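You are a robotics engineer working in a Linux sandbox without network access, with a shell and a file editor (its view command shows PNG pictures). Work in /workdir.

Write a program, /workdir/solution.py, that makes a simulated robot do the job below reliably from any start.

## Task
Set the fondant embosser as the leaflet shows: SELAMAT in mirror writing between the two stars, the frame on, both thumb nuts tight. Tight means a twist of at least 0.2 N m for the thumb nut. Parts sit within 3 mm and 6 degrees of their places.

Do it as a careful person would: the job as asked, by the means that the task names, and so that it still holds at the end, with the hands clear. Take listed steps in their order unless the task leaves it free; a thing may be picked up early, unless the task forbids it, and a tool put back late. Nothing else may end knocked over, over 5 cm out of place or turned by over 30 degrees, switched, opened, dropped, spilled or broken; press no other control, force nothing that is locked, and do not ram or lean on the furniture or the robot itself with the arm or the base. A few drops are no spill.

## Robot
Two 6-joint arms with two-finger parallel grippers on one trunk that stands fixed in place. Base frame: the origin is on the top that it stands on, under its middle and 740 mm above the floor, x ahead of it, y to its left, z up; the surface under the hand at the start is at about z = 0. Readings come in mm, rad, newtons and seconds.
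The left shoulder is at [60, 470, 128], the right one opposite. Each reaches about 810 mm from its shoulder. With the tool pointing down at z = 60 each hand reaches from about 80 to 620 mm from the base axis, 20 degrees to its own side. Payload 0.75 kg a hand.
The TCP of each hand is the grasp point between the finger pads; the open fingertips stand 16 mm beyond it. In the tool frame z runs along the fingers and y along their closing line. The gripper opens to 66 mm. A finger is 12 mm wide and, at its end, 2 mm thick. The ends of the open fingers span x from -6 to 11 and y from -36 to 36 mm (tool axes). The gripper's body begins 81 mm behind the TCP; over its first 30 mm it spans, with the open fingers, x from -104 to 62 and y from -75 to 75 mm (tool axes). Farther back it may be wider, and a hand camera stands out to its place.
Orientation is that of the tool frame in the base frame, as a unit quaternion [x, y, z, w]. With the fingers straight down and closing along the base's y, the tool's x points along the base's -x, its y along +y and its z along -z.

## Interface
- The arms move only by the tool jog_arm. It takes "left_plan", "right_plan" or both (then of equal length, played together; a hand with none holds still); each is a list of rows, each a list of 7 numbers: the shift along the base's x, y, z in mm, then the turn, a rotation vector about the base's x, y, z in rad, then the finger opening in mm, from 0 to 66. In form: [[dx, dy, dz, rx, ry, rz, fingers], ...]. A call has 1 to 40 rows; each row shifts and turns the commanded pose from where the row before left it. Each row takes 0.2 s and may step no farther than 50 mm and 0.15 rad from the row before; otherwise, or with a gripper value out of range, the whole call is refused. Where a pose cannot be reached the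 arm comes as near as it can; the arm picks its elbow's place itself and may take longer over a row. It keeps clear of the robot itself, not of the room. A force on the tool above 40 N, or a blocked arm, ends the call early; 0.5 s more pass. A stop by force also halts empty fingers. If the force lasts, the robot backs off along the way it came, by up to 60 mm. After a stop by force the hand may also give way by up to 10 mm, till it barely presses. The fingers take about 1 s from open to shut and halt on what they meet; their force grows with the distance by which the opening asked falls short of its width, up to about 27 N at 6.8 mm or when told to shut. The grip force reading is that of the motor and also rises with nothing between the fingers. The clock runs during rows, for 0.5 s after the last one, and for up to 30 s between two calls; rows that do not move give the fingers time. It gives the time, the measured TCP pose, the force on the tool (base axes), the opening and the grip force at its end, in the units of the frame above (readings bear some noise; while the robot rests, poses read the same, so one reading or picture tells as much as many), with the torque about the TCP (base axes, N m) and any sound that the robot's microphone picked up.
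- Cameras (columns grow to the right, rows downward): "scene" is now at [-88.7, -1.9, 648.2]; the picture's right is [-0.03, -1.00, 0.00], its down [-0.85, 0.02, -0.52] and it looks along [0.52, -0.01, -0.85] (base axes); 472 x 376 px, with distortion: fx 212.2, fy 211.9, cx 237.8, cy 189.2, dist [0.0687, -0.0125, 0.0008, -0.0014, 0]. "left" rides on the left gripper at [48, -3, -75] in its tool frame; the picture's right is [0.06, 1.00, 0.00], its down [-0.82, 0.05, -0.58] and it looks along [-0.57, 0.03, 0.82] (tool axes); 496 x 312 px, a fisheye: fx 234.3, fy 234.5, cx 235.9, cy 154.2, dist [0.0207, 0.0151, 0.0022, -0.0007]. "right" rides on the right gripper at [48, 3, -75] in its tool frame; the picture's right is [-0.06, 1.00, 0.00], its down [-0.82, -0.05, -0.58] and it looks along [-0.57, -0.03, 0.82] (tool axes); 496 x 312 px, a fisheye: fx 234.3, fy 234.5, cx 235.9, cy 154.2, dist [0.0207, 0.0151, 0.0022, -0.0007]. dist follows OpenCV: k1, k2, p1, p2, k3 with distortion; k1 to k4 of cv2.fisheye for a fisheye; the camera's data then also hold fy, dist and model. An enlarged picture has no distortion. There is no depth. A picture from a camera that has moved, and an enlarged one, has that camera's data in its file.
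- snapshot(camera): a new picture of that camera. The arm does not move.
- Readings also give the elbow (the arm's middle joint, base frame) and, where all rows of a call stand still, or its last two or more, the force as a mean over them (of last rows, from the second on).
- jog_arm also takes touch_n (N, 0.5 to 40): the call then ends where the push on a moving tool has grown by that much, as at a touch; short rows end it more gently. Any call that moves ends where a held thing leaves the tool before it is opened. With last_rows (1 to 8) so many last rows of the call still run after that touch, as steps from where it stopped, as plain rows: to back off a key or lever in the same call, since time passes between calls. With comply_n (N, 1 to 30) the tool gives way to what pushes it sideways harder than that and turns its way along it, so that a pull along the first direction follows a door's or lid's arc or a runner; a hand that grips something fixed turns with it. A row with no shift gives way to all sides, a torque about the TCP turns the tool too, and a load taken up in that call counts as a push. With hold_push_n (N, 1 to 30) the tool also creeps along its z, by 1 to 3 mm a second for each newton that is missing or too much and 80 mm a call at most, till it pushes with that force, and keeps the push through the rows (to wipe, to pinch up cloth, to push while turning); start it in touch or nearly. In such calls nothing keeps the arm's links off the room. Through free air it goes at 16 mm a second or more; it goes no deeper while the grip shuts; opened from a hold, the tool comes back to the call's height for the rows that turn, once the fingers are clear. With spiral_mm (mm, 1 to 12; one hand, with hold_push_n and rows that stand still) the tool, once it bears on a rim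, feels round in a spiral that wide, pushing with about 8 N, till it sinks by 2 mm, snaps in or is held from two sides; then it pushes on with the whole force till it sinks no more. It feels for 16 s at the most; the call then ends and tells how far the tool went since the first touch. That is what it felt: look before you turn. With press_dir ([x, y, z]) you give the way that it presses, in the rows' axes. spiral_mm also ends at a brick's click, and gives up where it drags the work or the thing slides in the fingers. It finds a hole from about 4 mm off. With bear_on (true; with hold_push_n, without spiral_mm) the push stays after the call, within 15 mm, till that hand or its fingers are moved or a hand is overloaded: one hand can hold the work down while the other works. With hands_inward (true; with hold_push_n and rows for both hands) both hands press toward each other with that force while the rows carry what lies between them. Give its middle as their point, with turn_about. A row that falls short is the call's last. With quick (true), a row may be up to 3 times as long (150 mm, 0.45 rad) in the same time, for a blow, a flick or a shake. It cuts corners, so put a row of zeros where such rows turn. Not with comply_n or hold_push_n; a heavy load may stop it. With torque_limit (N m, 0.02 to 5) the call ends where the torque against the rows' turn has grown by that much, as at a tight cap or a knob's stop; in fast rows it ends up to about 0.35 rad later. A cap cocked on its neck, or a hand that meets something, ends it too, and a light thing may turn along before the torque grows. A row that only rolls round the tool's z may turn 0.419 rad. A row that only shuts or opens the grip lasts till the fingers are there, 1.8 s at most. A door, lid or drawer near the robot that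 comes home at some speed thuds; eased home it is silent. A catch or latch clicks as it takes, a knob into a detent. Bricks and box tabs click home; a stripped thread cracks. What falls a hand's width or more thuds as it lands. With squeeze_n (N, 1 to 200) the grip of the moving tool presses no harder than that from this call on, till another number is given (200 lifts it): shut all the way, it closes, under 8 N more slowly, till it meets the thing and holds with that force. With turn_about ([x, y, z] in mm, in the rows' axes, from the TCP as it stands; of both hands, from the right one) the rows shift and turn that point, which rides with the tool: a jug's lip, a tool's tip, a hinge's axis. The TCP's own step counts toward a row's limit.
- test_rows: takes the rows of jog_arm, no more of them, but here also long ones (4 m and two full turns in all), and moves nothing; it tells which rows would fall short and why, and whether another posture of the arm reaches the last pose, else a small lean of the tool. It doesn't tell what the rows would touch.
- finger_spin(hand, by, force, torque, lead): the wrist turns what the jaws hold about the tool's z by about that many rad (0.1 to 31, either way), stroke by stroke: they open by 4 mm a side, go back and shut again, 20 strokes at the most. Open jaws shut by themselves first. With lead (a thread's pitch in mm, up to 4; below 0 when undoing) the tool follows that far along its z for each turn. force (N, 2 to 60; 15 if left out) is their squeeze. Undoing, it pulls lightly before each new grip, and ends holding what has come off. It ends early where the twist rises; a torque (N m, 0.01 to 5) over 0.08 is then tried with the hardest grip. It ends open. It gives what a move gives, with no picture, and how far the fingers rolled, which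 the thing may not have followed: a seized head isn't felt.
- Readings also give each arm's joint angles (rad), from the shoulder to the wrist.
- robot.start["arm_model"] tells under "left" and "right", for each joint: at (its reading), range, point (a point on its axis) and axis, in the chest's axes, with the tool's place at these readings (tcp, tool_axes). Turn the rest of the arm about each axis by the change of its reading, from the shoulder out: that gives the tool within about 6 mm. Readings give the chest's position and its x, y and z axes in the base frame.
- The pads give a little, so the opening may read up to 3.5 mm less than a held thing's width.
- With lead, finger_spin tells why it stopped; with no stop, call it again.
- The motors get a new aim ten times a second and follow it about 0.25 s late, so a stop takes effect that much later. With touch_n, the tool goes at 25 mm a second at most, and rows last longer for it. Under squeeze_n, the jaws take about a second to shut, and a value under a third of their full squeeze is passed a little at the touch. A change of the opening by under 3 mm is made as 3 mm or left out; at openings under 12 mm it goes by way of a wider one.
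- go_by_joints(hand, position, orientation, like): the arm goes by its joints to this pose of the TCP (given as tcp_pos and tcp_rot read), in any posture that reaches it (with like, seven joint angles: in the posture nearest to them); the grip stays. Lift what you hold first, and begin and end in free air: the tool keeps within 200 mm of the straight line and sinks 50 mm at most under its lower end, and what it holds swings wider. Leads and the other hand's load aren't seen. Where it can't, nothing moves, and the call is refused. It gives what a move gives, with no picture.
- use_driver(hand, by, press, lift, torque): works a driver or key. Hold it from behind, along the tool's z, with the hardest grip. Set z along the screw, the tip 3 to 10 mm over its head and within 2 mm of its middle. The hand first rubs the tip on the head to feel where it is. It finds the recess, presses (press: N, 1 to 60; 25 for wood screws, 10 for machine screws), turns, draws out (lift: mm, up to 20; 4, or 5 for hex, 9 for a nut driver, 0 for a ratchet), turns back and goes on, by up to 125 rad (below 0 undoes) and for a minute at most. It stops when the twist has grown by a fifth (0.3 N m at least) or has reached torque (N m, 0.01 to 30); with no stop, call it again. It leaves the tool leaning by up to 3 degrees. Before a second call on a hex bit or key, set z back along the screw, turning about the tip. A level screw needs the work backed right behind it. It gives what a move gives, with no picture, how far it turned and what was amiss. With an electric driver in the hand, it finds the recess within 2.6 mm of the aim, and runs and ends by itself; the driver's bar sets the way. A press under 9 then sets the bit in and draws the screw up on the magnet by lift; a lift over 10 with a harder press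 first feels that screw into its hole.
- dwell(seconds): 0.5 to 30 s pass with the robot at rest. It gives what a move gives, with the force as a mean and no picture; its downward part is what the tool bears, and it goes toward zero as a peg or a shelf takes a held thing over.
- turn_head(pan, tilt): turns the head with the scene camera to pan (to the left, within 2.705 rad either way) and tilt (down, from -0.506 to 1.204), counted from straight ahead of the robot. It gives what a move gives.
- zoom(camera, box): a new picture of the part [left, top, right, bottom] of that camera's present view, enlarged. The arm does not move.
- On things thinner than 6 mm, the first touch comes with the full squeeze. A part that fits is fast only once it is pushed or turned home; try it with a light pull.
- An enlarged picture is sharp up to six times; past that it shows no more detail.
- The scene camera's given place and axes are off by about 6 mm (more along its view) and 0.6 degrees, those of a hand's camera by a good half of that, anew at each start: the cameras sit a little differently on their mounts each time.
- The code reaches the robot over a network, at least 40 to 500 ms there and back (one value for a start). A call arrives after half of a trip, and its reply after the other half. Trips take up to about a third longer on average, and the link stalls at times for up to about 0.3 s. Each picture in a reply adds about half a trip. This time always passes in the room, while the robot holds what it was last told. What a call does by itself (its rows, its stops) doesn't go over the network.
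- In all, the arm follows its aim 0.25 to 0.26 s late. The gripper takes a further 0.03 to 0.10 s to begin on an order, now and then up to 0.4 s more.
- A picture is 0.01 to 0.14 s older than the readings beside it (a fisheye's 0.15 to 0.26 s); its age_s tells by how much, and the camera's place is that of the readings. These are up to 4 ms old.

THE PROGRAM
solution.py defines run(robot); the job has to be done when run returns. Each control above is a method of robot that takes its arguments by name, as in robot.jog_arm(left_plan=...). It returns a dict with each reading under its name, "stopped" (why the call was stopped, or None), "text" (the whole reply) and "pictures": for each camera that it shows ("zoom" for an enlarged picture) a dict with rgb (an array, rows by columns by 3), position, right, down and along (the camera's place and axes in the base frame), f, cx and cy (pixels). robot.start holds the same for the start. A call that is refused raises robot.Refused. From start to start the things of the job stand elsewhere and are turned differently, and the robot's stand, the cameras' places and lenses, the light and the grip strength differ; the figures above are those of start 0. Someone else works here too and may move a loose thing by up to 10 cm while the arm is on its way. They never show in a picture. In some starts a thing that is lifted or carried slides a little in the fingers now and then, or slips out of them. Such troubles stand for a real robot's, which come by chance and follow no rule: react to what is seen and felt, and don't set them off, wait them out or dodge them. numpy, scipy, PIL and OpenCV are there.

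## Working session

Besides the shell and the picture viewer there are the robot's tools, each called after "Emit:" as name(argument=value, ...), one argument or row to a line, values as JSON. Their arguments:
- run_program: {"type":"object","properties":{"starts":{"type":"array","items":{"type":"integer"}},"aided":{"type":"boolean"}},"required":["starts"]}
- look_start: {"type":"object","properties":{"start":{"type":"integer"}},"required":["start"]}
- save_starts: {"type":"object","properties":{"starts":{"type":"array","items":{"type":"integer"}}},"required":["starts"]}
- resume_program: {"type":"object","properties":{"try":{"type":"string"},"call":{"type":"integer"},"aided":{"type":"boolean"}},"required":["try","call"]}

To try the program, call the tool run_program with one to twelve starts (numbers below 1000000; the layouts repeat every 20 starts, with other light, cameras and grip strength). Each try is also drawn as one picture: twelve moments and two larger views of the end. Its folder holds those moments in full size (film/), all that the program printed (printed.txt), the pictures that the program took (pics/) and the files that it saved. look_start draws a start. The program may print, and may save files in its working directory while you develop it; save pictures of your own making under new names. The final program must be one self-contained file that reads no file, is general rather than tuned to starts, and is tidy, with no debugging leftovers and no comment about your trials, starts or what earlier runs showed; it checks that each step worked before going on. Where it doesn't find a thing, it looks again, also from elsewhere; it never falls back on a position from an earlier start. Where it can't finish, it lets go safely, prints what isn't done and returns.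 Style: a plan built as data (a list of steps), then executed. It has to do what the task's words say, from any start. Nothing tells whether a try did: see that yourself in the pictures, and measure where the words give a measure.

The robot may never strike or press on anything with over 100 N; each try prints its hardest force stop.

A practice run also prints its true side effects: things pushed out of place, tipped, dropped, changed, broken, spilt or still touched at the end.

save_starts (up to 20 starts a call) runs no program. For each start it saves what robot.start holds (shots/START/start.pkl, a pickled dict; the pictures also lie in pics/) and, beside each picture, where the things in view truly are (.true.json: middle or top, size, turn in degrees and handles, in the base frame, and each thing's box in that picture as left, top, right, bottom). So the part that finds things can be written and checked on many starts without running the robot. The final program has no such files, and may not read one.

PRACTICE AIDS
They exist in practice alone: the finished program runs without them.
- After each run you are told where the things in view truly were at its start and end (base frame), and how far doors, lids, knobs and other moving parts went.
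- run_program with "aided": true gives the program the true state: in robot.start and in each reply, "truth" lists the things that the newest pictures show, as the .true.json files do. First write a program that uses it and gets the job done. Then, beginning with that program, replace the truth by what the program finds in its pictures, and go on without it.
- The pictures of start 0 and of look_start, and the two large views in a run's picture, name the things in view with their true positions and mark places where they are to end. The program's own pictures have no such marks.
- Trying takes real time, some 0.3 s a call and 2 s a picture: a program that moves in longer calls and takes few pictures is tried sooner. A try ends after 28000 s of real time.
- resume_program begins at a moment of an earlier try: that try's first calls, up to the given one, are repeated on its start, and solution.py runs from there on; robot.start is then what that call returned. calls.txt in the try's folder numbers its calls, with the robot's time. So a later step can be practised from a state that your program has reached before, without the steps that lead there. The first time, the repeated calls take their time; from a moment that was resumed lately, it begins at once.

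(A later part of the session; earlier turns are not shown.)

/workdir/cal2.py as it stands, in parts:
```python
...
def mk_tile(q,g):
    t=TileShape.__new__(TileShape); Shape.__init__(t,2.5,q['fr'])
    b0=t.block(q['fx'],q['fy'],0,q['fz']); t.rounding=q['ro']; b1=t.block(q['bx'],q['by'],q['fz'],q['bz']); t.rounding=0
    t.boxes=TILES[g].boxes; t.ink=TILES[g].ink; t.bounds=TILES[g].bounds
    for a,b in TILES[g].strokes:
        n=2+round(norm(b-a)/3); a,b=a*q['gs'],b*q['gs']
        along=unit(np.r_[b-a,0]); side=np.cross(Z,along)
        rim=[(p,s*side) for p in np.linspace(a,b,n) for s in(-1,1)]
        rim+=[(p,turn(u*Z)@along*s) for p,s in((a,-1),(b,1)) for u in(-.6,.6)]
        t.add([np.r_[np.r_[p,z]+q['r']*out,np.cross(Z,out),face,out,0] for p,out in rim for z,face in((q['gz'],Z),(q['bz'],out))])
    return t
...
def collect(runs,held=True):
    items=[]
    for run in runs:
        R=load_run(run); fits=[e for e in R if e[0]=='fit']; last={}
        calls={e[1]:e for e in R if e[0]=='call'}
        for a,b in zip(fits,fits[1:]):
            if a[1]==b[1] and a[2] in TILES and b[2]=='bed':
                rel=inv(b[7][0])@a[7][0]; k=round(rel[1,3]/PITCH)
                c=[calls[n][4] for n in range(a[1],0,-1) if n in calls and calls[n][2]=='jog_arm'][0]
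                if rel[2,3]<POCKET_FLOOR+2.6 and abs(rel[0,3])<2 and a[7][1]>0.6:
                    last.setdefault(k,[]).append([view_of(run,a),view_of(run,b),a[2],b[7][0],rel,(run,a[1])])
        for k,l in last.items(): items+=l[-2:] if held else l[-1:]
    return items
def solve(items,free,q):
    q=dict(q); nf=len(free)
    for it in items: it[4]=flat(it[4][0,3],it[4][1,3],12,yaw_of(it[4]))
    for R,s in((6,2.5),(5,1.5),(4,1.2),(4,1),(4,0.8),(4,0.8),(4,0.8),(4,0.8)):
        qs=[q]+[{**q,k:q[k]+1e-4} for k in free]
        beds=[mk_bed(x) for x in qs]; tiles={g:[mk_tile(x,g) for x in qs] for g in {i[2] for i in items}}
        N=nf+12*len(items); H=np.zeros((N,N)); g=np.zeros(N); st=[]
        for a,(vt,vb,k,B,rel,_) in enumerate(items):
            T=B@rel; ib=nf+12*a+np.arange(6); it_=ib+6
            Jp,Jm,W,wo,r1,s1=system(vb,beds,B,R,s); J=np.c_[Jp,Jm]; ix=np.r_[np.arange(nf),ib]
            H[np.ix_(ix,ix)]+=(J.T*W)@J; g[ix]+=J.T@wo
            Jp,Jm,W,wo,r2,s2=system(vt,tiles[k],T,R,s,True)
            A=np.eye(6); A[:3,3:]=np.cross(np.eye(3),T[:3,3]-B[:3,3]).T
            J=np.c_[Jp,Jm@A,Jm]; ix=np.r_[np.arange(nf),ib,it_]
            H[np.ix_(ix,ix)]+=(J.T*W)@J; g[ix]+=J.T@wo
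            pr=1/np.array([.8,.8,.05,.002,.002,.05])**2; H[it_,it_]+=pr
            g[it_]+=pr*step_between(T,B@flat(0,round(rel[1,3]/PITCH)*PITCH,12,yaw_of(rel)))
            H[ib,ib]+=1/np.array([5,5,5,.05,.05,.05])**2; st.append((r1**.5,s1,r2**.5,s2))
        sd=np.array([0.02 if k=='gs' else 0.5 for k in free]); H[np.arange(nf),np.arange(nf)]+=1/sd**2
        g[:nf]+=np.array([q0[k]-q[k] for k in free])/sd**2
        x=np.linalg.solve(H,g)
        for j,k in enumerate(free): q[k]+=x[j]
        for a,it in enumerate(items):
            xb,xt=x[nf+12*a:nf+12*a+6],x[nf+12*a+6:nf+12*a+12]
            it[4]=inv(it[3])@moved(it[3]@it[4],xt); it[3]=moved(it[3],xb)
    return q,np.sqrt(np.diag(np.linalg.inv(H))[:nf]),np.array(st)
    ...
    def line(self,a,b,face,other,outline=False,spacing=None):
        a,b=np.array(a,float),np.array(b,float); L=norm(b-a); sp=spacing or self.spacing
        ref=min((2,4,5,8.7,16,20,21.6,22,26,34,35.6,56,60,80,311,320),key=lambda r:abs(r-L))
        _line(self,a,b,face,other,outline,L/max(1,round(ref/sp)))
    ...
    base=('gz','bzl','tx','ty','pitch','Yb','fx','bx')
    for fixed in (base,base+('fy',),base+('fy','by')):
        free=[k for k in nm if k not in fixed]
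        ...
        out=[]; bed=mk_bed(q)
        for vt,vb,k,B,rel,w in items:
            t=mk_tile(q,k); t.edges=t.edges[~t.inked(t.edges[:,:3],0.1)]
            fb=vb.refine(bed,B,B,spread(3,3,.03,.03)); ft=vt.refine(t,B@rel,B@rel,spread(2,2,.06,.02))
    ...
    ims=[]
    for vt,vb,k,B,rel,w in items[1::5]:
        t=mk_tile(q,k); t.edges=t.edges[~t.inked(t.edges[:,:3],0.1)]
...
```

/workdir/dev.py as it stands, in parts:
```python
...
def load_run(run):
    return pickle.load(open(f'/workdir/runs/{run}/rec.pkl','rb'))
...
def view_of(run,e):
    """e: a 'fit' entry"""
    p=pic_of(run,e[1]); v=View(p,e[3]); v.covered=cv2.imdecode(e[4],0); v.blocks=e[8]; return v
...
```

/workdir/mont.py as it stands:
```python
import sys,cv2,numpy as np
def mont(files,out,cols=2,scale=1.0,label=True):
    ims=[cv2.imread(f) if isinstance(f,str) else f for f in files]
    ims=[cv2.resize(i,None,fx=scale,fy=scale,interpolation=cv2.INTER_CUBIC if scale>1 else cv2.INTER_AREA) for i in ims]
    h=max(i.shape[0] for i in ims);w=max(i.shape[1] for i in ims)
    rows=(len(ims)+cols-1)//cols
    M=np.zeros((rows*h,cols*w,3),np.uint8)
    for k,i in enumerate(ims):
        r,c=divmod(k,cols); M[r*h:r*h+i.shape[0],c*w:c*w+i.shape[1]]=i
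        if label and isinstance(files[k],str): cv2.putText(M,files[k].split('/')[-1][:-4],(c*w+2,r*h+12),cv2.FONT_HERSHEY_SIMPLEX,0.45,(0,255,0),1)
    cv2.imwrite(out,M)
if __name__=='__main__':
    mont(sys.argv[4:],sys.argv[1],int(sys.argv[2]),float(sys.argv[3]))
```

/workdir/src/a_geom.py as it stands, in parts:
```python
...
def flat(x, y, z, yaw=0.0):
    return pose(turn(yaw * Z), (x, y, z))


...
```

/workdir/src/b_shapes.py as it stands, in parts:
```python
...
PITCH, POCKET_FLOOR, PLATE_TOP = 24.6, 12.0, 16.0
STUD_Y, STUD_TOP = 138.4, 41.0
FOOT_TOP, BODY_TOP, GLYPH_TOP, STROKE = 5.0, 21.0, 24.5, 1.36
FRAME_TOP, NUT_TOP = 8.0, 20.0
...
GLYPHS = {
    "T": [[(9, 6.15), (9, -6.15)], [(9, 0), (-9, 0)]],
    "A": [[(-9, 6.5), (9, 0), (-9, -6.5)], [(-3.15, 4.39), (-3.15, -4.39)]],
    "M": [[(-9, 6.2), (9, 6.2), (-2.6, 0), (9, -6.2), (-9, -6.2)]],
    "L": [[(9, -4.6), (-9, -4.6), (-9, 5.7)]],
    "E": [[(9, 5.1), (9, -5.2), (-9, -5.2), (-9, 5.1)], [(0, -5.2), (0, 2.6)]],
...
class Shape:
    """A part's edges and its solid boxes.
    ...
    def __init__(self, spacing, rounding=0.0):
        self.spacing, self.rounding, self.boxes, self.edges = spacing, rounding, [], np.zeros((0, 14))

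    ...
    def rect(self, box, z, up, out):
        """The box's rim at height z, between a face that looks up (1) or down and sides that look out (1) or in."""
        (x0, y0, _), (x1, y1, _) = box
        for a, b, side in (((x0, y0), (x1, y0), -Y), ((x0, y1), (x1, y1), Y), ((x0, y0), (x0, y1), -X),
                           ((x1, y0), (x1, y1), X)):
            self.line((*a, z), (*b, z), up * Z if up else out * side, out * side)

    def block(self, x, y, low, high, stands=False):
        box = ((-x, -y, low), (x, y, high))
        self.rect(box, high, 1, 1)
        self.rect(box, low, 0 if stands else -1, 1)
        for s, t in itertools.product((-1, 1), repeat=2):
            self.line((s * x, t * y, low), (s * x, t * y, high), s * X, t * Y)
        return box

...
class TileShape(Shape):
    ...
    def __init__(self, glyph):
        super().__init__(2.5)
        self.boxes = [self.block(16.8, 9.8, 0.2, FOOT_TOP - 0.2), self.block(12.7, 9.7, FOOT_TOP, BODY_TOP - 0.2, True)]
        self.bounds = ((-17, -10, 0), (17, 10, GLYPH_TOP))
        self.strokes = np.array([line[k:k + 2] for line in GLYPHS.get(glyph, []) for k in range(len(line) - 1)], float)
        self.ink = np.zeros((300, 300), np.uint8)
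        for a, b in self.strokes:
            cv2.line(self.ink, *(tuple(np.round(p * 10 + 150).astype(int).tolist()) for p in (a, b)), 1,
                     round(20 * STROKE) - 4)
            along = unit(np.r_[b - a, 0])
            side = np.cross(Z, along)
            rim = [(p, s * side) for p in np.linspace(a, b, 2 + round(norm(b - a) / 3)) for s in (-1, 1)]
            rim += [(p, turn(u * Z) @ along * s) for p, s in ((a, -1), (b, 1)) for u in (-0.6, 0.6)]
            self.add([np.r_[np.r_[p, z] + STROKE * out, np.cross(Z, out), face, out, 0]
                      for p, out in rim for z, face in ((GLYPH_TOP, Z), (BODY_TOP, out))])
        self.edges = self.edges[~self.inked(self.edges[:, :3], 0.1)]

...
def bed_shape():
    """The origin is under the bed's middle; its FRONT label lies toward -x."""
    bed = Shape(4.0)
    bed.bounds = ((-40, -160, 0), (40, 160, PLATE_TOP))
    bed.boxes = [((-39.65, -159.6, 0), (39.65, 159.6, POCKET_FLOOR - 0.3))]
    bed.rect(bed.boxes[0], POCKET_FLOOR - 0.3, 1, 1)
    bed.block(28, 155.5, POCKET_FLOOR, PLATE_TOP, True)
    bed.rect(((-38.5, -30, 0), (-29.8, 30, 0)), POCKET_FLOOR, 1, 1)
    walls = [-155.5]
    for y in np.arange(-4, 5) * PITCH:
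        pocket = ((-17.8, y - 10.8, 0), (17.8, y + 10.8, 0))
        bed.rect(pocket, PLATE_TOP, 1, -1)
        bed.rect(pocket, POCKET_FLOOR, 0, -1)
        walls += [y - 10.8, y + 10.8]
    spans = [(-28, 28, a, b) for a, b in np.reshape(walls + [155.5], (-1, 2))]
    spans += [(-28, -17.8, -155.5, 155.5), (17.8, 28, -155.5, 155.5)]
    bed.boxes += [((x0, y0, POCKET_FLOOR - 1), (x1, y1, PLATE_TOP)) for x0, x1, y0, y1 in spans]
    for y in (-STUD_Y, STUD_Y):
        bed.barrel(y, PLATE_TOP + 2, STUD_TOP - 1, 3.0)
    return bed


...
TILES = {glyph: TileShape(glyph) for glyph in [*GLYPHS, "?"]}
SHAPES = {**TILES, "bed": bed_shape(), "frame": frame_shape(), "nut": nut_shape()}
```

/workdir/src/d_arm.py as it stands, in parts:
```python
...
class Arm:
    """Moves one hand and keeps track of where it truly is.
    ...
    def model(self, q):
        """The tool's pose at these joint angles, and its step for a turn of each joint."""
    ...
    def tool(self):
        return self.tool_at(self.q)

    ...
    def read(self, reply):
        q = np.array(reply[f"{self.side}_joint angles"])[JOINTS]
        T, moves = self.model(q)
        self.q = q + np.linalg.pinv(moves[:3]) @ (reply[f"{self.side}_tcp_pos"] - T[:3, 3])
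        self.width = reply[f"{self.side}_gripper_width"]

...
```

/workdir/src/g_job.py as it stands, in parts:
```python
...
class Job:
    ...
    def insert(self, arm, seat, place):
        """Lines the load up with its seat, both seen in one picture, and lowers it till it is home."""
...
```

View /workdir/tmp/a.png

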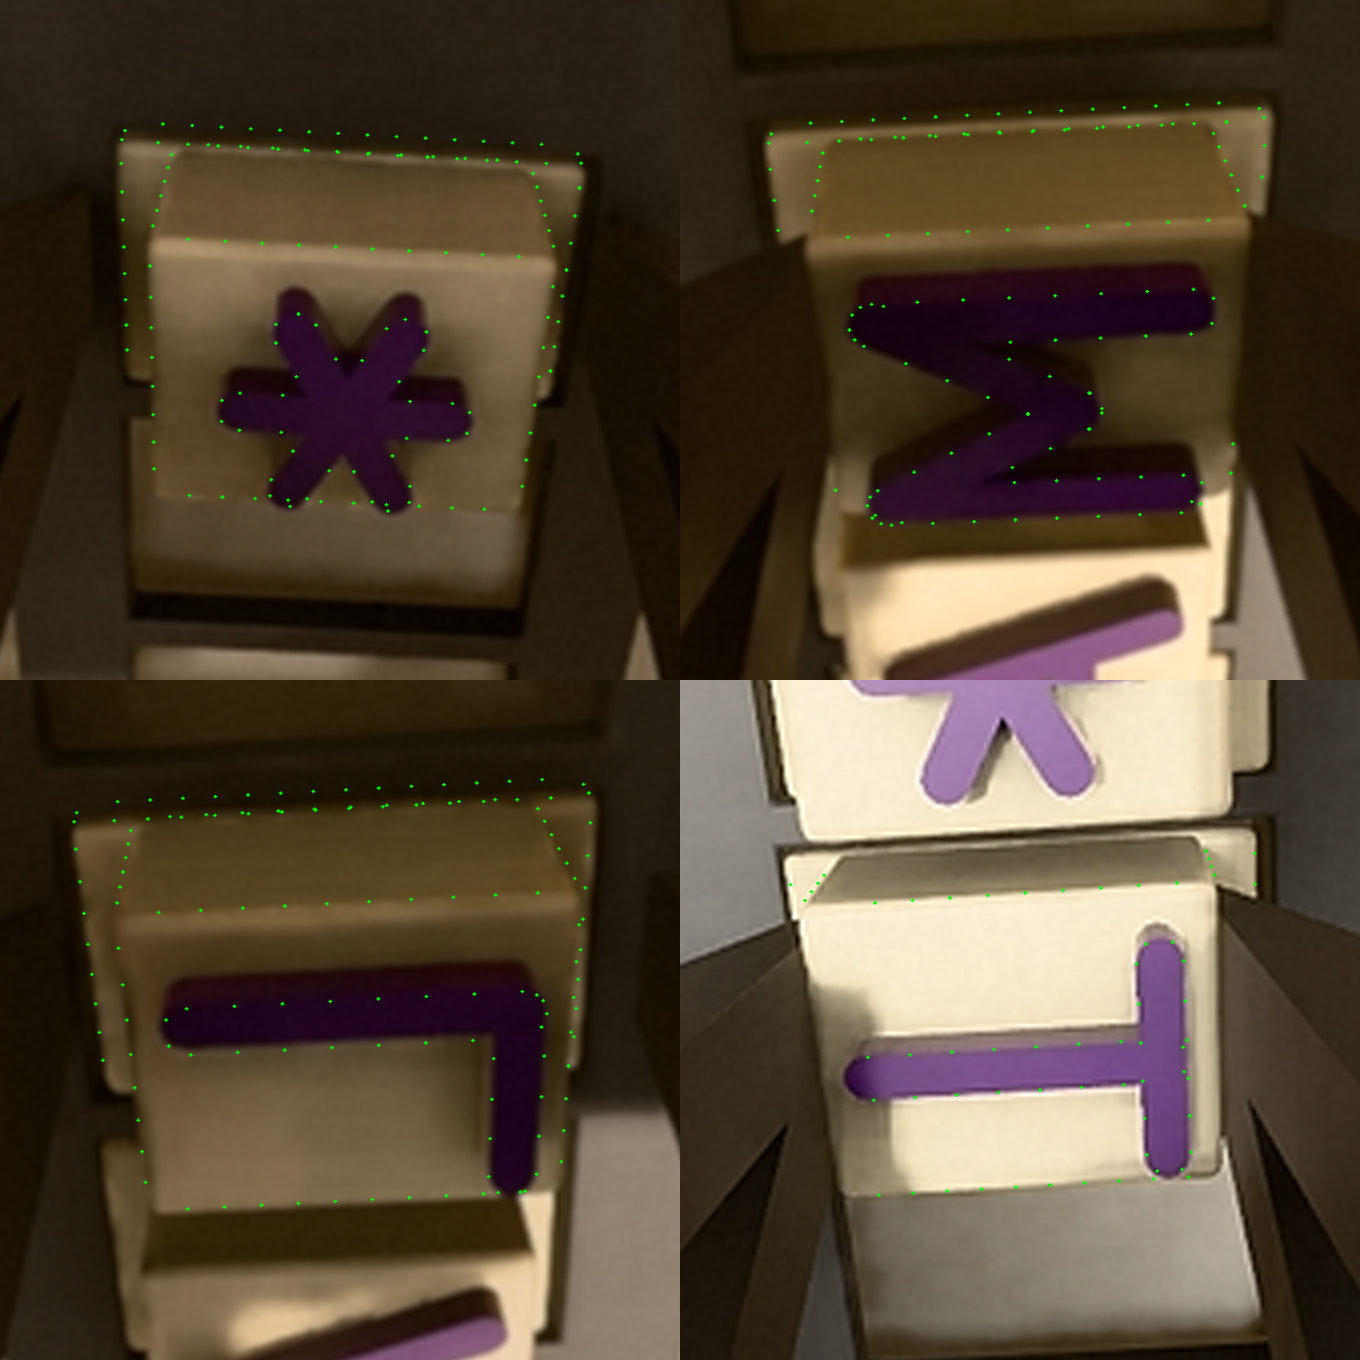

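```bash
cd /workdir && python3 - <<'EOF'
s=open('cal2.py').read()
s=s.replace("t.boxes=TILES[g].boxes; t.ink","t.boxes=[b0,b1]; t.inked=lambda P,extra=0:(np.abs(P[...,2]-(q['bz']+q['gz'])/2)<(q['gz']-q['bz'])/2+extra)&(t.ink[tuple(np.clip(np.round(P[...,:2]/q['gs']*10+150).astype(int),0,299)[...,k] for k in(1,0))]>0); t.ink")
s=s.replace("""                if rel[2,3]<POCKET_FLOOR+2.6 and abs(rel[0,3])<2 and a[7][1]>0.6:
                    last.setdefault(k,[]).append([view_of(run,a),view_of(run,b),a[2],b[7][0],rel,(run,a[1])])
        for k,l in last.items(): items+=l[-2:] if held else l[-1:]""","""                if abs(rel[0,3])<3 and a[7][1]>0.6:
                    seated=rel[2,3]<POCKET_FLOOR+2.6
                    vt=view_of(run,a); vt.blocks=vt.blocks+[(b[7][0],bx) for bx in SHAPES['bed'].boxes[1:]]
                    last.setdefault((k,seated),[]).append([vt,view_of(run,b),a[2],b[7][0],rel,(run,a[1],seated)])
        for k,l in last.items(): items+=l[-2:] if k[1] else l[:2]""")
s=s.replace("    for it in items: it[4]=flat(","    for it in items:\n        if it[5][2]: it[4]=flat(")
s=s.replace("""H[it_,it_]+=pr
            g[it_]+=pr*step""","""pr=pr if _[2] else 1/np.array([3,3,3,.05,.05,.05])**2; H[it_,it_]+=pr
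            g[it_]+=_[2]*pr*step""")
s=s.replace("        for vt,vb,k,B,rel,w in items:\n","        for vt,vb,k,B,rel,w in [i for i in items if i[5][2]]:\n")
s=s.replace("(base,base+('fy',),base+('fy','by'))","(base,base+('fy','by'))").replace("items[1::5]","items[1::9]")
open('cal2.py','w').write(s)
EOF
python3 cal2.py 012_start0 012_start2 2>&1 | sed 's/np.float64//g'
```

```text
42
fy=10.53(0.03) fz=4.85(0.06) by=10.46(0.02) bz=20.82(0.03) r=1.39(0.01) ro=1.65(0.08) gs=1.01(0.00) X=39.70(0.06) rb=1.36(0.21) px=28.21(0.01) py=155.69(0.04) pz=16.08(0.06) kx=17.71(0.01) ky=10.65(0.01) rp=0.75(0.05) kz=11.85(0.07) fr=1.07(0.12)
[0.526, 0.802, 0.594, 0.76]
mean [-0.07 -0.01  0.24  0.25  0.12  0.81  0.79] sd [0.39 0.49 0.29 1.01 0.61 0.03 0.02]
[ 0.15  0.19  0.66  0.3   0.43  0.01  0.59  0.62 -0.22  0.09  0.38 -0.05  0.02 -0.02  0.55  0.55 -0.08  0.69  0.03 -0.18]
fz=4.97(0.05) bz=20.59(0.03) r=1.36(0.01) ro=0.27(0.05) gs=1.01(0.00) X=39.67(0.06) rb=1.18(0.20) px=28.22(0.01) py=155.71(0.04) pz=16.15(0.06) kx=17.71(0.01) ky=10.65(0.01) rp=0.77(0.05) kz=11.93(0.07) fr=-0.13(0.09)
[0.525, 0.801, 0.622, 0.751]
mean [-0.05 -0.11  0.06 -0.01  0.04  0.81  0.77] sd [0.39 0.54 0.35 1.07 0.59 0.03 0.02]
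[-0.15 -0.24  0.37 -0.04  0.25 -0.22  0.17  0.21  0.12 -0.43 -0.13 -0.29  0.23  0.24  0.79  0.74 -0.22  0.25  0.12 -0.6 ]
```

View /workdir/tmp/a.png

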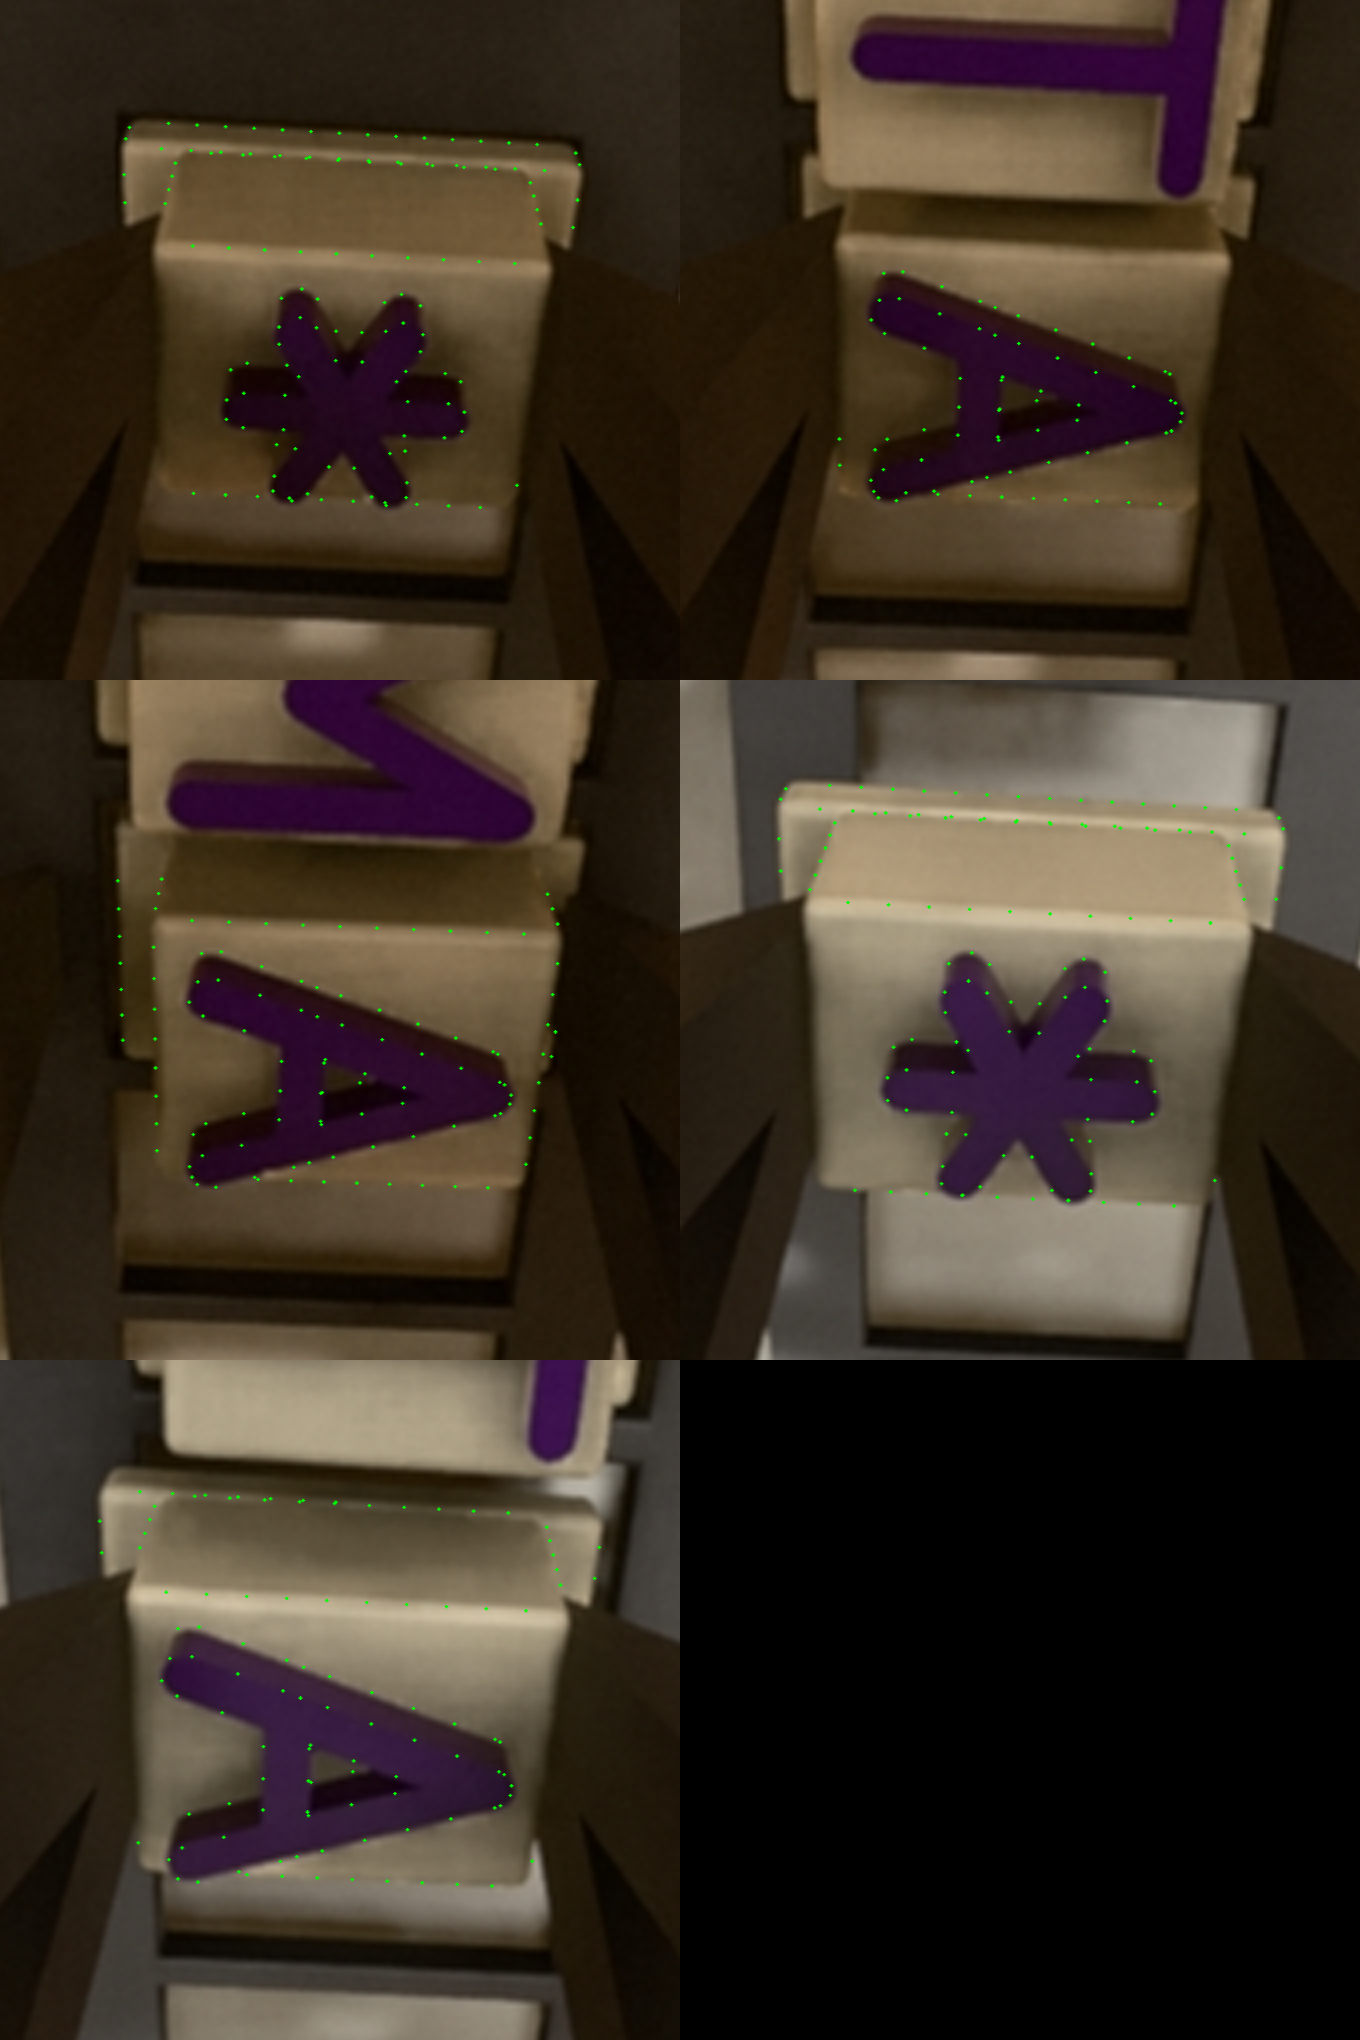

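```bash
cd /workdir && python3 - <<'EOF'
s=open('src/b_shapes.py').read()
s=s.replace("FOOT_TOP, BODY_TOP, GLYPH_TOP, STROKE = 5.0, 21.0, 24.5, 1.36","FOOT_TOP, BODY_TOP, GLYPH_TOP, STROKE = 5.0, 20.8, 24.5, 1.39")
s=s.replace('''        super().__init__(2.5)
        self.boxes = [self.block(16.8, 9.8, 0.2, FOOT_TOP - 0.2), self.block(12.7, 9.7, FOOT_TOP, BODY_TOP - 0.2, True)]
        self.bounds = ((-17, -10, 0), (17, 10, GLYPH_TOP))
        self.strokes = np.array([line[k:k + 2] for line in GLYPHS.get(glyph, []) for k in range(len(line) - 1)], float)
''','''        super().__init__(2.5, 1.05)
        self.boxes = [self.block(17, 10.5, 0, FOOT_TOP - 0.15)]
        self.rounding = 1.65
        self.boxes += [self.block(13, 10.45, FOOT_TOP - 0.15, BODY_TOP)]
        self.rounding, self.bounds = 0, ((-17, -10, 0), (17, 10, GLYPH_TOP))
        self.strokes = 1.01 * np.array([line[k:k + 2] for line in GLYPHS.get(glyph, []) for k in range(len(line) - 1)])
''')
s=s.replace('''    bed = Shape(4.0)
    bed.bounds = ((-40, -160, 0), (40, 160, PLATE_TOP))
    bed.boxes = [((-39.65, -159.6, 0), (39.65, 159.6, POCKET_FLOOR - 0.3))]
    bed.rect(bed.boxes[0], POCKET_FLOOR - 0.3, 1, 1)
    bed.block(28, 155.5, POCKET_FLOOR, PLATE_TOP, True)
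    bed.rect(((-38.5, -30, 0), (-29.8, 30, 0)), POCKET_FLOOR, 1, 1)
''','''    bed = Shape(4.0)
    bed.bounds = ((-40, -160, 0), (40, 160, PLATE_TOP))
    bed.rect(((-38.5, -30, 0), (-29.8, 30, 0)), POCKET_FLOOR, 1, 1)
    bed.rounding, bed.boxes = 1.35, [((-39.7, -160, 0), (39.7, 160, POCKET_FLOOR))]
    bed.rect(bed.boxes[0], POCKET_FLOOR, 1, 1)
    bed.rounding = 0.75
    bed.block(28.2, 155.7, POCKET_FLOOR, PLATE_TOP + 0.1, True)
''')
s=s.replace('''        pocket = ((-17.8, y - 10.8, 0), (17.8, y + 10.8, 0))
        bed.rect(pocket, PLATE_TOP, 1, -1)
        bed.rect(pocket, POCKET_FLOOR, 0, -1)
        walls += [y - 10.8, y + 10.8]
''','''        pocket = ((-17.7, y - 10.65, 0), (17.7, y + 10.65, 0))
        bed.rect(pocket, PLATE_TOP + 0.1, 1, -1)
        bed.rect(pocket, POCKET_FLOOR - 0.15, 0, -1)
        walls += [y - 10.65, y + 10.65]
''')
s=s.replace("[(-28, -17.8, -155.5, 155.5), (17.8, 28, -155.5, 155.5)]","[(-28, -17.7, -155.5, 155.5), (17.7, 28, -155.5, 155.5)]")
open('src/b_shapes.py','w').write(s)
EOF
sed -n 152,226p runs/012_start2/notes.txt | grep -v "  bed" | cut -c1-120 | head -40; sed -n '/STEP seat tile S/,$p' runs/012_start0/notes.txt | cut -c1-140
```

```text
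STEP seat tile M in pocket 4 153 278.6
leg M right True [ 345. -195.   14.] [305.   39.6  26. ] lean 0.0
  see M 156 0.79 [-0.53 -0.78  1.69  0.62 -0.07  0.06]
  see M 158 0.81 [-0.18  0.02 -0.13  0.4   0.08  0.  ]
  settle 2 0.96 [ 0.87 -0.17 -1.05  0.28 -0.54  0.38]
  settle 1 1.0 [ 0.19  1.23  0.05  0.31 -0.11 -0.34]
  width 24.8
  see M 165 0.79 [-0.03 -0.72  0.57  0.54 -0.38  0.16]
  OFF [-1.37  3.2  29.16  0.4  -0.58 -0.35]
  see M 167 0.74 [-0.05  0.01  0.32  0.28  0.08 -0.07]
  OFF [-2.29 -0.61  6.86  0.53  0.35 -0.07]
  settle 6 1.89 [-0.91 -0.28 -2.21 -0.73 -0.07  0.19]
  see M 176 0.72 [-0.26  0.24 -0.5  -0.19  0.1   0.06]
  OFF [ 0.53  0.33  5.6   0.54  0.38 -0.17]
  settle 6 1.72 [-0.65 -0.61 -1.76 -0.79 -0.58 -0.05]
  see M 185 0.74 [-0.17  0.01  0.16  0.12  0.02 -0.04]
  OFF [ 0.48  0.15  5.82  0.96  0.84 -0.03]
  settle 6 1.45 [ 0.52  0.1   0.53 -0.63 -1.08 -0.02]
  see M 194 0.79 [-0.57 -0.8   1.63  0.14  1.22  0.47]
  OFF [-0.92 -0.97  3.22  0.85  2.21  0.48]
  settle 6 2.12 [-1.04 -4.72 -4.63 -1.73  0.7   0.32]
  see M 204 0.79 [ 0.78  0.1  -1.05 -0.71 -0.8   0.35]
  OFF [ 1.59  4.75  7.53  0.95 -1.6   0.1 ]
  settle 6 2.07 [ 0.04 -0.73 -3.    0.33  1.42  0.17]
  see M 213 0.76 [-0.4   0.16  1.42  1.35  0.86 -0.21]
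  OFF [-0.94 -2.28  3.09  0.1  -0.25  0.22]
  settle 6 2.55 [ 1.39  0.68 -5.52 -0.83  0.41 -0.26]
  see M 223 0.8 [-0.31  0.06  0.01  0.81  1.09  0.24]
  OFF [-1.32 -1.2   2.91  1.13  0.69  0.53]
  settle 6 3.08 [-0.43 -1.24 -3.7  -1.92 -0.17 -0.03]
  see M 233 0.79 [ 0.31  0.87 -0.8   0.54 -0.71 -0.11]
  OFF [ 0.6   2.26  6.98  2.47 -0.55  0.07]
  settle 6 2.09 [-0.06 -0.27 -1.94 -1.46  0.4  -0.  ]
  see M 242 0.79 [-0.13 -0.84  0.59 -0.61  0.48 -0.03]
  OFF [-0.08 -0.9   2.72  0.72  0.08 -0.01]
  settle 6 8.21 [-0.46 -0.88 -4.24 -1.7   0.05 -0.02]
  see M 252 0.8 [-0.03  0.65 -0.34  0.88 -0.47 -0.11]
  OFF [ 0.43  1.23  7.02  2.41 -0.49 -0.08]
  settle 6 2.32 [ 0.8   1.05  1.86 -1.54  0.06 -0.08]
  see M 261 0.77 [-0.77 -0.35  1.07 -0.32  1.35  0.11]
STEP seat tile S in pocket 8 320 575.1
leg S left False [366. 272.  14.] [220.   0.  14.] lean 0.0
  see S 322 0.78 [ 0.64 -0.13  1.6  -0.86  0.14 -0.23]
  see S 324 0.79 [ 0.3  -0.   -0.67 -0.44 -0.08  0.04]
  settle 1 0.79 [ 1.17 -0.55  1.63 -0.48 -0.5   0.1 ]
  settle 0 0.72 [0.86 0.44 0.32 0.04 0.05 0.14]
  width 24.8
  see S 329 0.75 [-0.61 -0.28 -0.57  0.12  0.22 -0.19]
  settle 1 0.92 [-1.23 -1.37 -2.08 -0.42 -0.14  0.07]
  see S 334 0.44 [-1.75 -2.17 -0.29  1.72 -1.31 -0.17]
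TROUBLE a part is not where it was
CALL 338 snapshot {'camera': 'scene'} taken
```

```bash
cd /workdir && cat > tmp/u2.py <<'EOF'
import sys; sys.path.insert(0,'/workdir')
from dev import *
class Rb: pass
for run in ('012_start0','012_start2'):
    R=load_run(run); rb=Rb(); rb.start=pickle.load(open(f'shots/{run.split("start")[1]}/start.pkl','rb'))
    for side in ('left','right'):
        arm=Arm(rb,side)
        M=[e for e in R if e[0]=='move' and e[1]==side and e[8]>3 and e[9]>0]
        q=np.array([e[6] for e in M]); lead=np.array([e[5]-e[6] for e in M]); way=np.array([e[4] for e in M]); err=np.array([e[6]-e[3] for e in M])
        # gravity features: torque of unit masses at wrist, at tool(-90), and tool x offset
        F=[]
        for qq in q:
            T,J=arm.model(qq); 
            def tq(p): return (J[:3]+np.cross(J[3:].T,p-T[:3,3]).T)[2]
            F.append([tq(T[:3,3]),tq(T[:3,3]-100*T[:3,2]),tq(T[:3,3]+100*T[:3,0])-tq(T[:3,3]),tq(T[:3,3]+100*T[:3,1])-tq(T[:3,3])])
        F=np.array(F)/100
        print(run,side,len(M),'err sd mrad',err.std(0)*1e3)
        for j in range(6):
            out=[]
            for A in (np.c_[np.ones(len(M)),way[:,j]], np.c_[np.ones(len(M)),way[:,j],F[:,:,j]], np.c_[np.ones(len(M)),way[:,j],way[:,j]*F[:,0,j],F[:,:,j],q[:,j]]):
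                c=np.linalg.solve(A.T@A+1e-3*np.eye(A.shape[1]),A.T@lead[:,j]); out.append((c*1e3,np.std(lead[:,j]-A@c)*1e3))
            print('  J',j,' | '.join(f'{np.round(c,1)} sd {s:.1f}' for c,s in out))
EOF
python3 tmp/u2.py
```

```text
012_start0 left 25 err sd mrad [10.12 20.37 13.41 17.2  16.5  12.53]
  J 0 [ 0.1 -0. ] sd 7.0 | [ 0.1 -0.   0.   0.   0.   0. ] sd 7.0 | [ 5.5  1.7  0.   0.   0.   0.   0.  -7. ] sd 6.7
  J 1 [-7.8 11.7] sd 12.1 | [ 16.   18.3  55.7 -48.8   6.    8.6] sd 4.4 | [ 46.5  11.8  -1.4  52.1 -35.9   5.3   8.9  27.3] sd 4.2
  J 2 [3.2 1.1] sd 10.0 | [ -9.6   1.1 -89.5  83.1  -5.8  -8. ] sd 6.9 | [-231.4   47.2   15.6  -47.7  -27.    -8.3  -11.7   18.2] sd 5.7
  J 3 [-4.3  3.8] sd 12.4 | [ 0.1  0.7  8.7  4.5 11.1 15.1] sd 2.0 | [ 0.2  1.2 -5.6  7.5  3.8 10.9 15.2  4. ] sd 1.9
  J 4 [-15.5   3.3] sd 12.7 | [-22.6  -1.   14.7   7.3  13.3  15.4] sd 4.1 | [-58.3  -7.2  37.4  40.   20.   12.6  15.6  21.9] sd 3.0
  J 5 [-0.   0.3] sd 8.7 | [ -4.1   2.8  -0.1   0.  137.    3. ] sd 5.4 | [ -4.8   2.2  -0.2  -0.1   0.  167.4 -10.7   1.9] sd 5.1
012_start0 right 17 err sd mrad [12.9  15.76 13.05 22.88 16.2  19.41]
  J 0 [4.3 0.1] sd 9.1 | [4.3 0.1 0.  0.  0.  0. ] sd 9.1 | [ 14.9   2.4   0.    0.    0.    0.    0.  -13.1] sd 8.2
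  J 1 [-6.1 15.9] sd 9.4 | [  2.3  22.7 -79.6  83.4   6.7 -11.3] sd 4.0 | [-10.1  23.2   0.1 -80.   80.1   6.6 -11.4 -10.2] sd 3.9
  J 2 [10.   0.8] sd 8.9 | [ 0.9  1.1  1.8 -4.9  0.9  3.7] sd 8.5 | [  37.7 -120.9  -41.9    2.8   12.8    6.2   -0.1    9.7] sd 7.5
  J 3 [-7.4  4.7] sd 15.4 | [  1.4   1.  -18.1  -8.9  13.  -18.3] sd 2.1 | [  1.2   1.1  32.4 -30.3 -15.1  11.8 -17.1 -50.2] sd 1.7
  J 4 [-15.4   6.2] sd 10.7 | [-28.4  -1.9 -15.1  -7.5  14.6 -17.6] sd 4.8 | [-25.4  -1.4   0.4 -13.7  -6.8  14.8 -17.6  -2. ] sd 4.8
  J 5 [ 3.5 -1.3] sd 12.9 | [ -3.7  -1.3  -0.2  -0.1  91.5 177.2] sd 12.2 | [  3.7   3.7  -0.1  -0.1  -0.1  -6.2  91.9 -10.2] sd 7.2
012_start2 left 13 err sd mrad [ 7.7  12.32 11.81 11.15 11.53  9.03]
  J 0 [7.7 1.2] sd 6.7 | [7.7 1.2 0.  0.  0.  0. ] sd 6.7 | [15.4  3.2  0.   0.   0.   0.   0.  -8.9] sd 6.2
  J 1 [-5.8 13.7] sd 5.0 | [  8.9  18.  -31.1  35.7   3.2   3.9] sd 2.1 | [ 64.1  19.6   0.5 -42.2  62.7   3.3   5.7  47.4] sd 1.3
  J 2 [-1.6  1.1] sd 6.4 | [-83.6   1.9 -81.   52.8   1.6  -4.8] sd 5.4 | [ -97.2 -137.9  -48.   -20.1   -1.9    3.    -6.5   20.7] sd 4.0
  J 3 [-11.5   5.1] sd 8.8 | [-0.7  1.3 -3.2 -1.5 10.4 13.4] sd 2.3 | [ 0.6 -2.5 72.1 -6.4 -3.2 12.9 14.4 -4.1] sd 1.9
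  J 4 [-6.8  2.1] sd 5.8 | [-10.7  -0.5  -5.   -2.5   5.4  10.2] sd 3.3 | [ 11.2   1.8  -4.8  -8.2  -4.1   9.8  13.6 -16.3] sd 2.5
  J 5 [11.4  0.3] sd 8.1 | [  2.    2.7  -0.3  -0.  363.7 -31.6] sd 4.1 | [  7.4   4.1  -0.1  -0.1  -0.  137.7 -78.3  -6.4] sd 3.8
012_start2 right 15 err sd mrad [14.55 14.85 17.54 22.71 14.45 17.82]
  J 0 [ 7.4 -4.2] sd 10.0 | [ 7.4 -4.2  0.   0.   0.   0. ] sd 10.0 | [ 27.4   0.9   0.    0.    0.    0.    0.  -24.5] sd 7.6
  J 1 [-3.6 19.7] sd 10.4 | [  2.3  25.5  -8.4  11.3  11.5 -18.5] sd 4.4 | [ 20.9  32.2   1.6  14.6  -6.2  12.8 -20.6  13. ] sd 4.2
  J 2 [8.8 1.9] sd 11.3 | [ -52.     0.7 -116.4   95.6    5.7    7. ] sd 9.3 | [-187.2   74.4   25.3 -118.8   54.9    1.3   12.1    9.8] sd 8.6
  J 3 [-7.8 13.4] sd 17.4 | [ -1.6  -0.1  22.   10.8  12.5 -23.7] sd 3.2 | [ -0.7  -1.5  16.  -27.5 -13.7  12.4 -22.8  80.6] sd 2.3
  J 4 [-21.3   3.3] sd 9.8 | [-29.   -1.1  22.5  11.2  11.3 -23.1] sd 4.0 | [-41.   -2.6  -1.2  26.4  13.2   9.5 -23.    8.5] sd 3.7
  J 5 [ 0.  -4.6] sd 16.8 | [  3.   -1.5  -0.1  -0.  125.4 148. ] sd 8.3 | [ 12.7   1.   -2.6   0.    0.  -32.6 128.1  -8.9] sd 7.2
```

```bash
cd /workdir && cat > tmp/u2.py <<'EOF'
import sys; sys.path.insert(0,'/workdir')
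from dev import *
class Rb: pass
for run in sys.argv[1:]:
    R=load_run(run); rb=Rb(); rb.start=pickle.load(open(f'shots/{int(run.split("start")[1])%20}/start.pkl','rb'))
    for side in ('left','right'):
        arm=Arm(rb,side)
        M=[e for e in R if e[0]=='move' and e[1]==side and e[8]>3 and e[9]>0]
        if len(M)<8: continue
        q=np.array([e[6] for e in M]); lead=np.array([e[5]-e[6] for e in M]); way=np.array([e[4] for e in M])
        for mode in (0,1):
            A=[]
            for qq,w in zip(q,way):
                T,J=arm.model(qq); D=np.eye(6); D[3:,3:]=T[:3,:3]/1000
                tq=lambda p:(J[:3]+np.cross(J[3:].T,p-T[:3,3]).T)[2]
                cols=[np.linalg.solve(J,D)*1000,np.diag(w)]
                if mode==1: cols+=[np.diag(tq(T[:3,3]-100*T[:3,2])/100)[:,1:5],np.diag(w*np.abs(tq(T[:3,3]-100*T[:3,2]))/100)[:,1:3]]
                A.append(np.hstack(cols))
            A=np.array(A); B=A.reshape(-1,A.shape[2]); y=lead.ravel()*1000
            c=np.linalg.solve(B.T@B+1e-2*np.eye(B.shape[1]),B.T@y); res=(y-B@c).reshape(-1,6)
            print(run,side,len(M),'d',np.round(c[:6],1),'play',np.round(c[6:12],1),np.round(c[12:],1),'res',np.round(res.std(0),1))
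EOF
python3 tmp/u2.py 012_start0 012_start2 010_start0 010_start1
```

```text
012_start0 left 25 d [  0.6   1.1  -3.4 -13.2   9.4  -1.4] play [ 1.2 13.8  0.6  1.3  1.9  2.1] [] res [2.9 7.9 6.9 2.4 4.6 3.6]
012_start0 left 25 d [  1.8   0.2  -6.8 -14.6  10.9  -1.6] play [ 2.4 -2.  19.9  0.7  2.2  2.4] [ 4.7  3.1 17.7  6.6  4.2 -5.2] res [2.6 3.9 4.8 2.1 3.1 3.5]
012_start0 right 17 d [-1.1 -0.8 -5.3 15.5 10.7 -0. ] play [ 1.3 16.7  3.6  1.   3.5  1.9] [] res [3.6 6.6 7.8 2.7 5.4 4.2]
012_start0 right 17 d [ 0.   0.1 -8.2 16.8 13.1  0.1] play [ 2.2  0.4 -6.8  0.7  2.   2.4] [ 4.7  2.3 -2.3 13.7  4.5  5. ] res [2.7 3.6 6.2 1.9 4.9 3.1]
012_start2 left 13 d [ -0.9  -0.4  -1.5 -12.3   4.3  -2.3] play [ 1.6 13.6  0.4  2.3  1.   2.3] [] res [4.  5.2 6.1 3.4 4.3 4.8]
012_start2 left 13 d [  0.5  -1.2  -4.6 -12.9   9.4  -2.3] play [  2.    5.7 -46.1   1.1   1.3   3.1] [ 4.6  1.7 -6.3  2.2  2.7 17.7] res [3.5 2.2 3.4 2.2 4.2 4. ]
012_start2 right 15 d [-1.   0.8 -6.7 20.1 10.8 -1.3] play [ 0.9 18.4  3.6  0.6  2.   1.7] [] res [2.6 7.4 7.4 2.1 4.  4.1]
012_start2 right 15 d [ 0.1  1.6 -9.7 21.1 12.  -0.1] play [ 2.  -0.9 11.1 -0.4  2.2  2.4] [ 4.3  2.8 -2.2  3.6  4.6 -1.5] res [2.1 2.3 5.2 1.7 3.4 3.4]
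```

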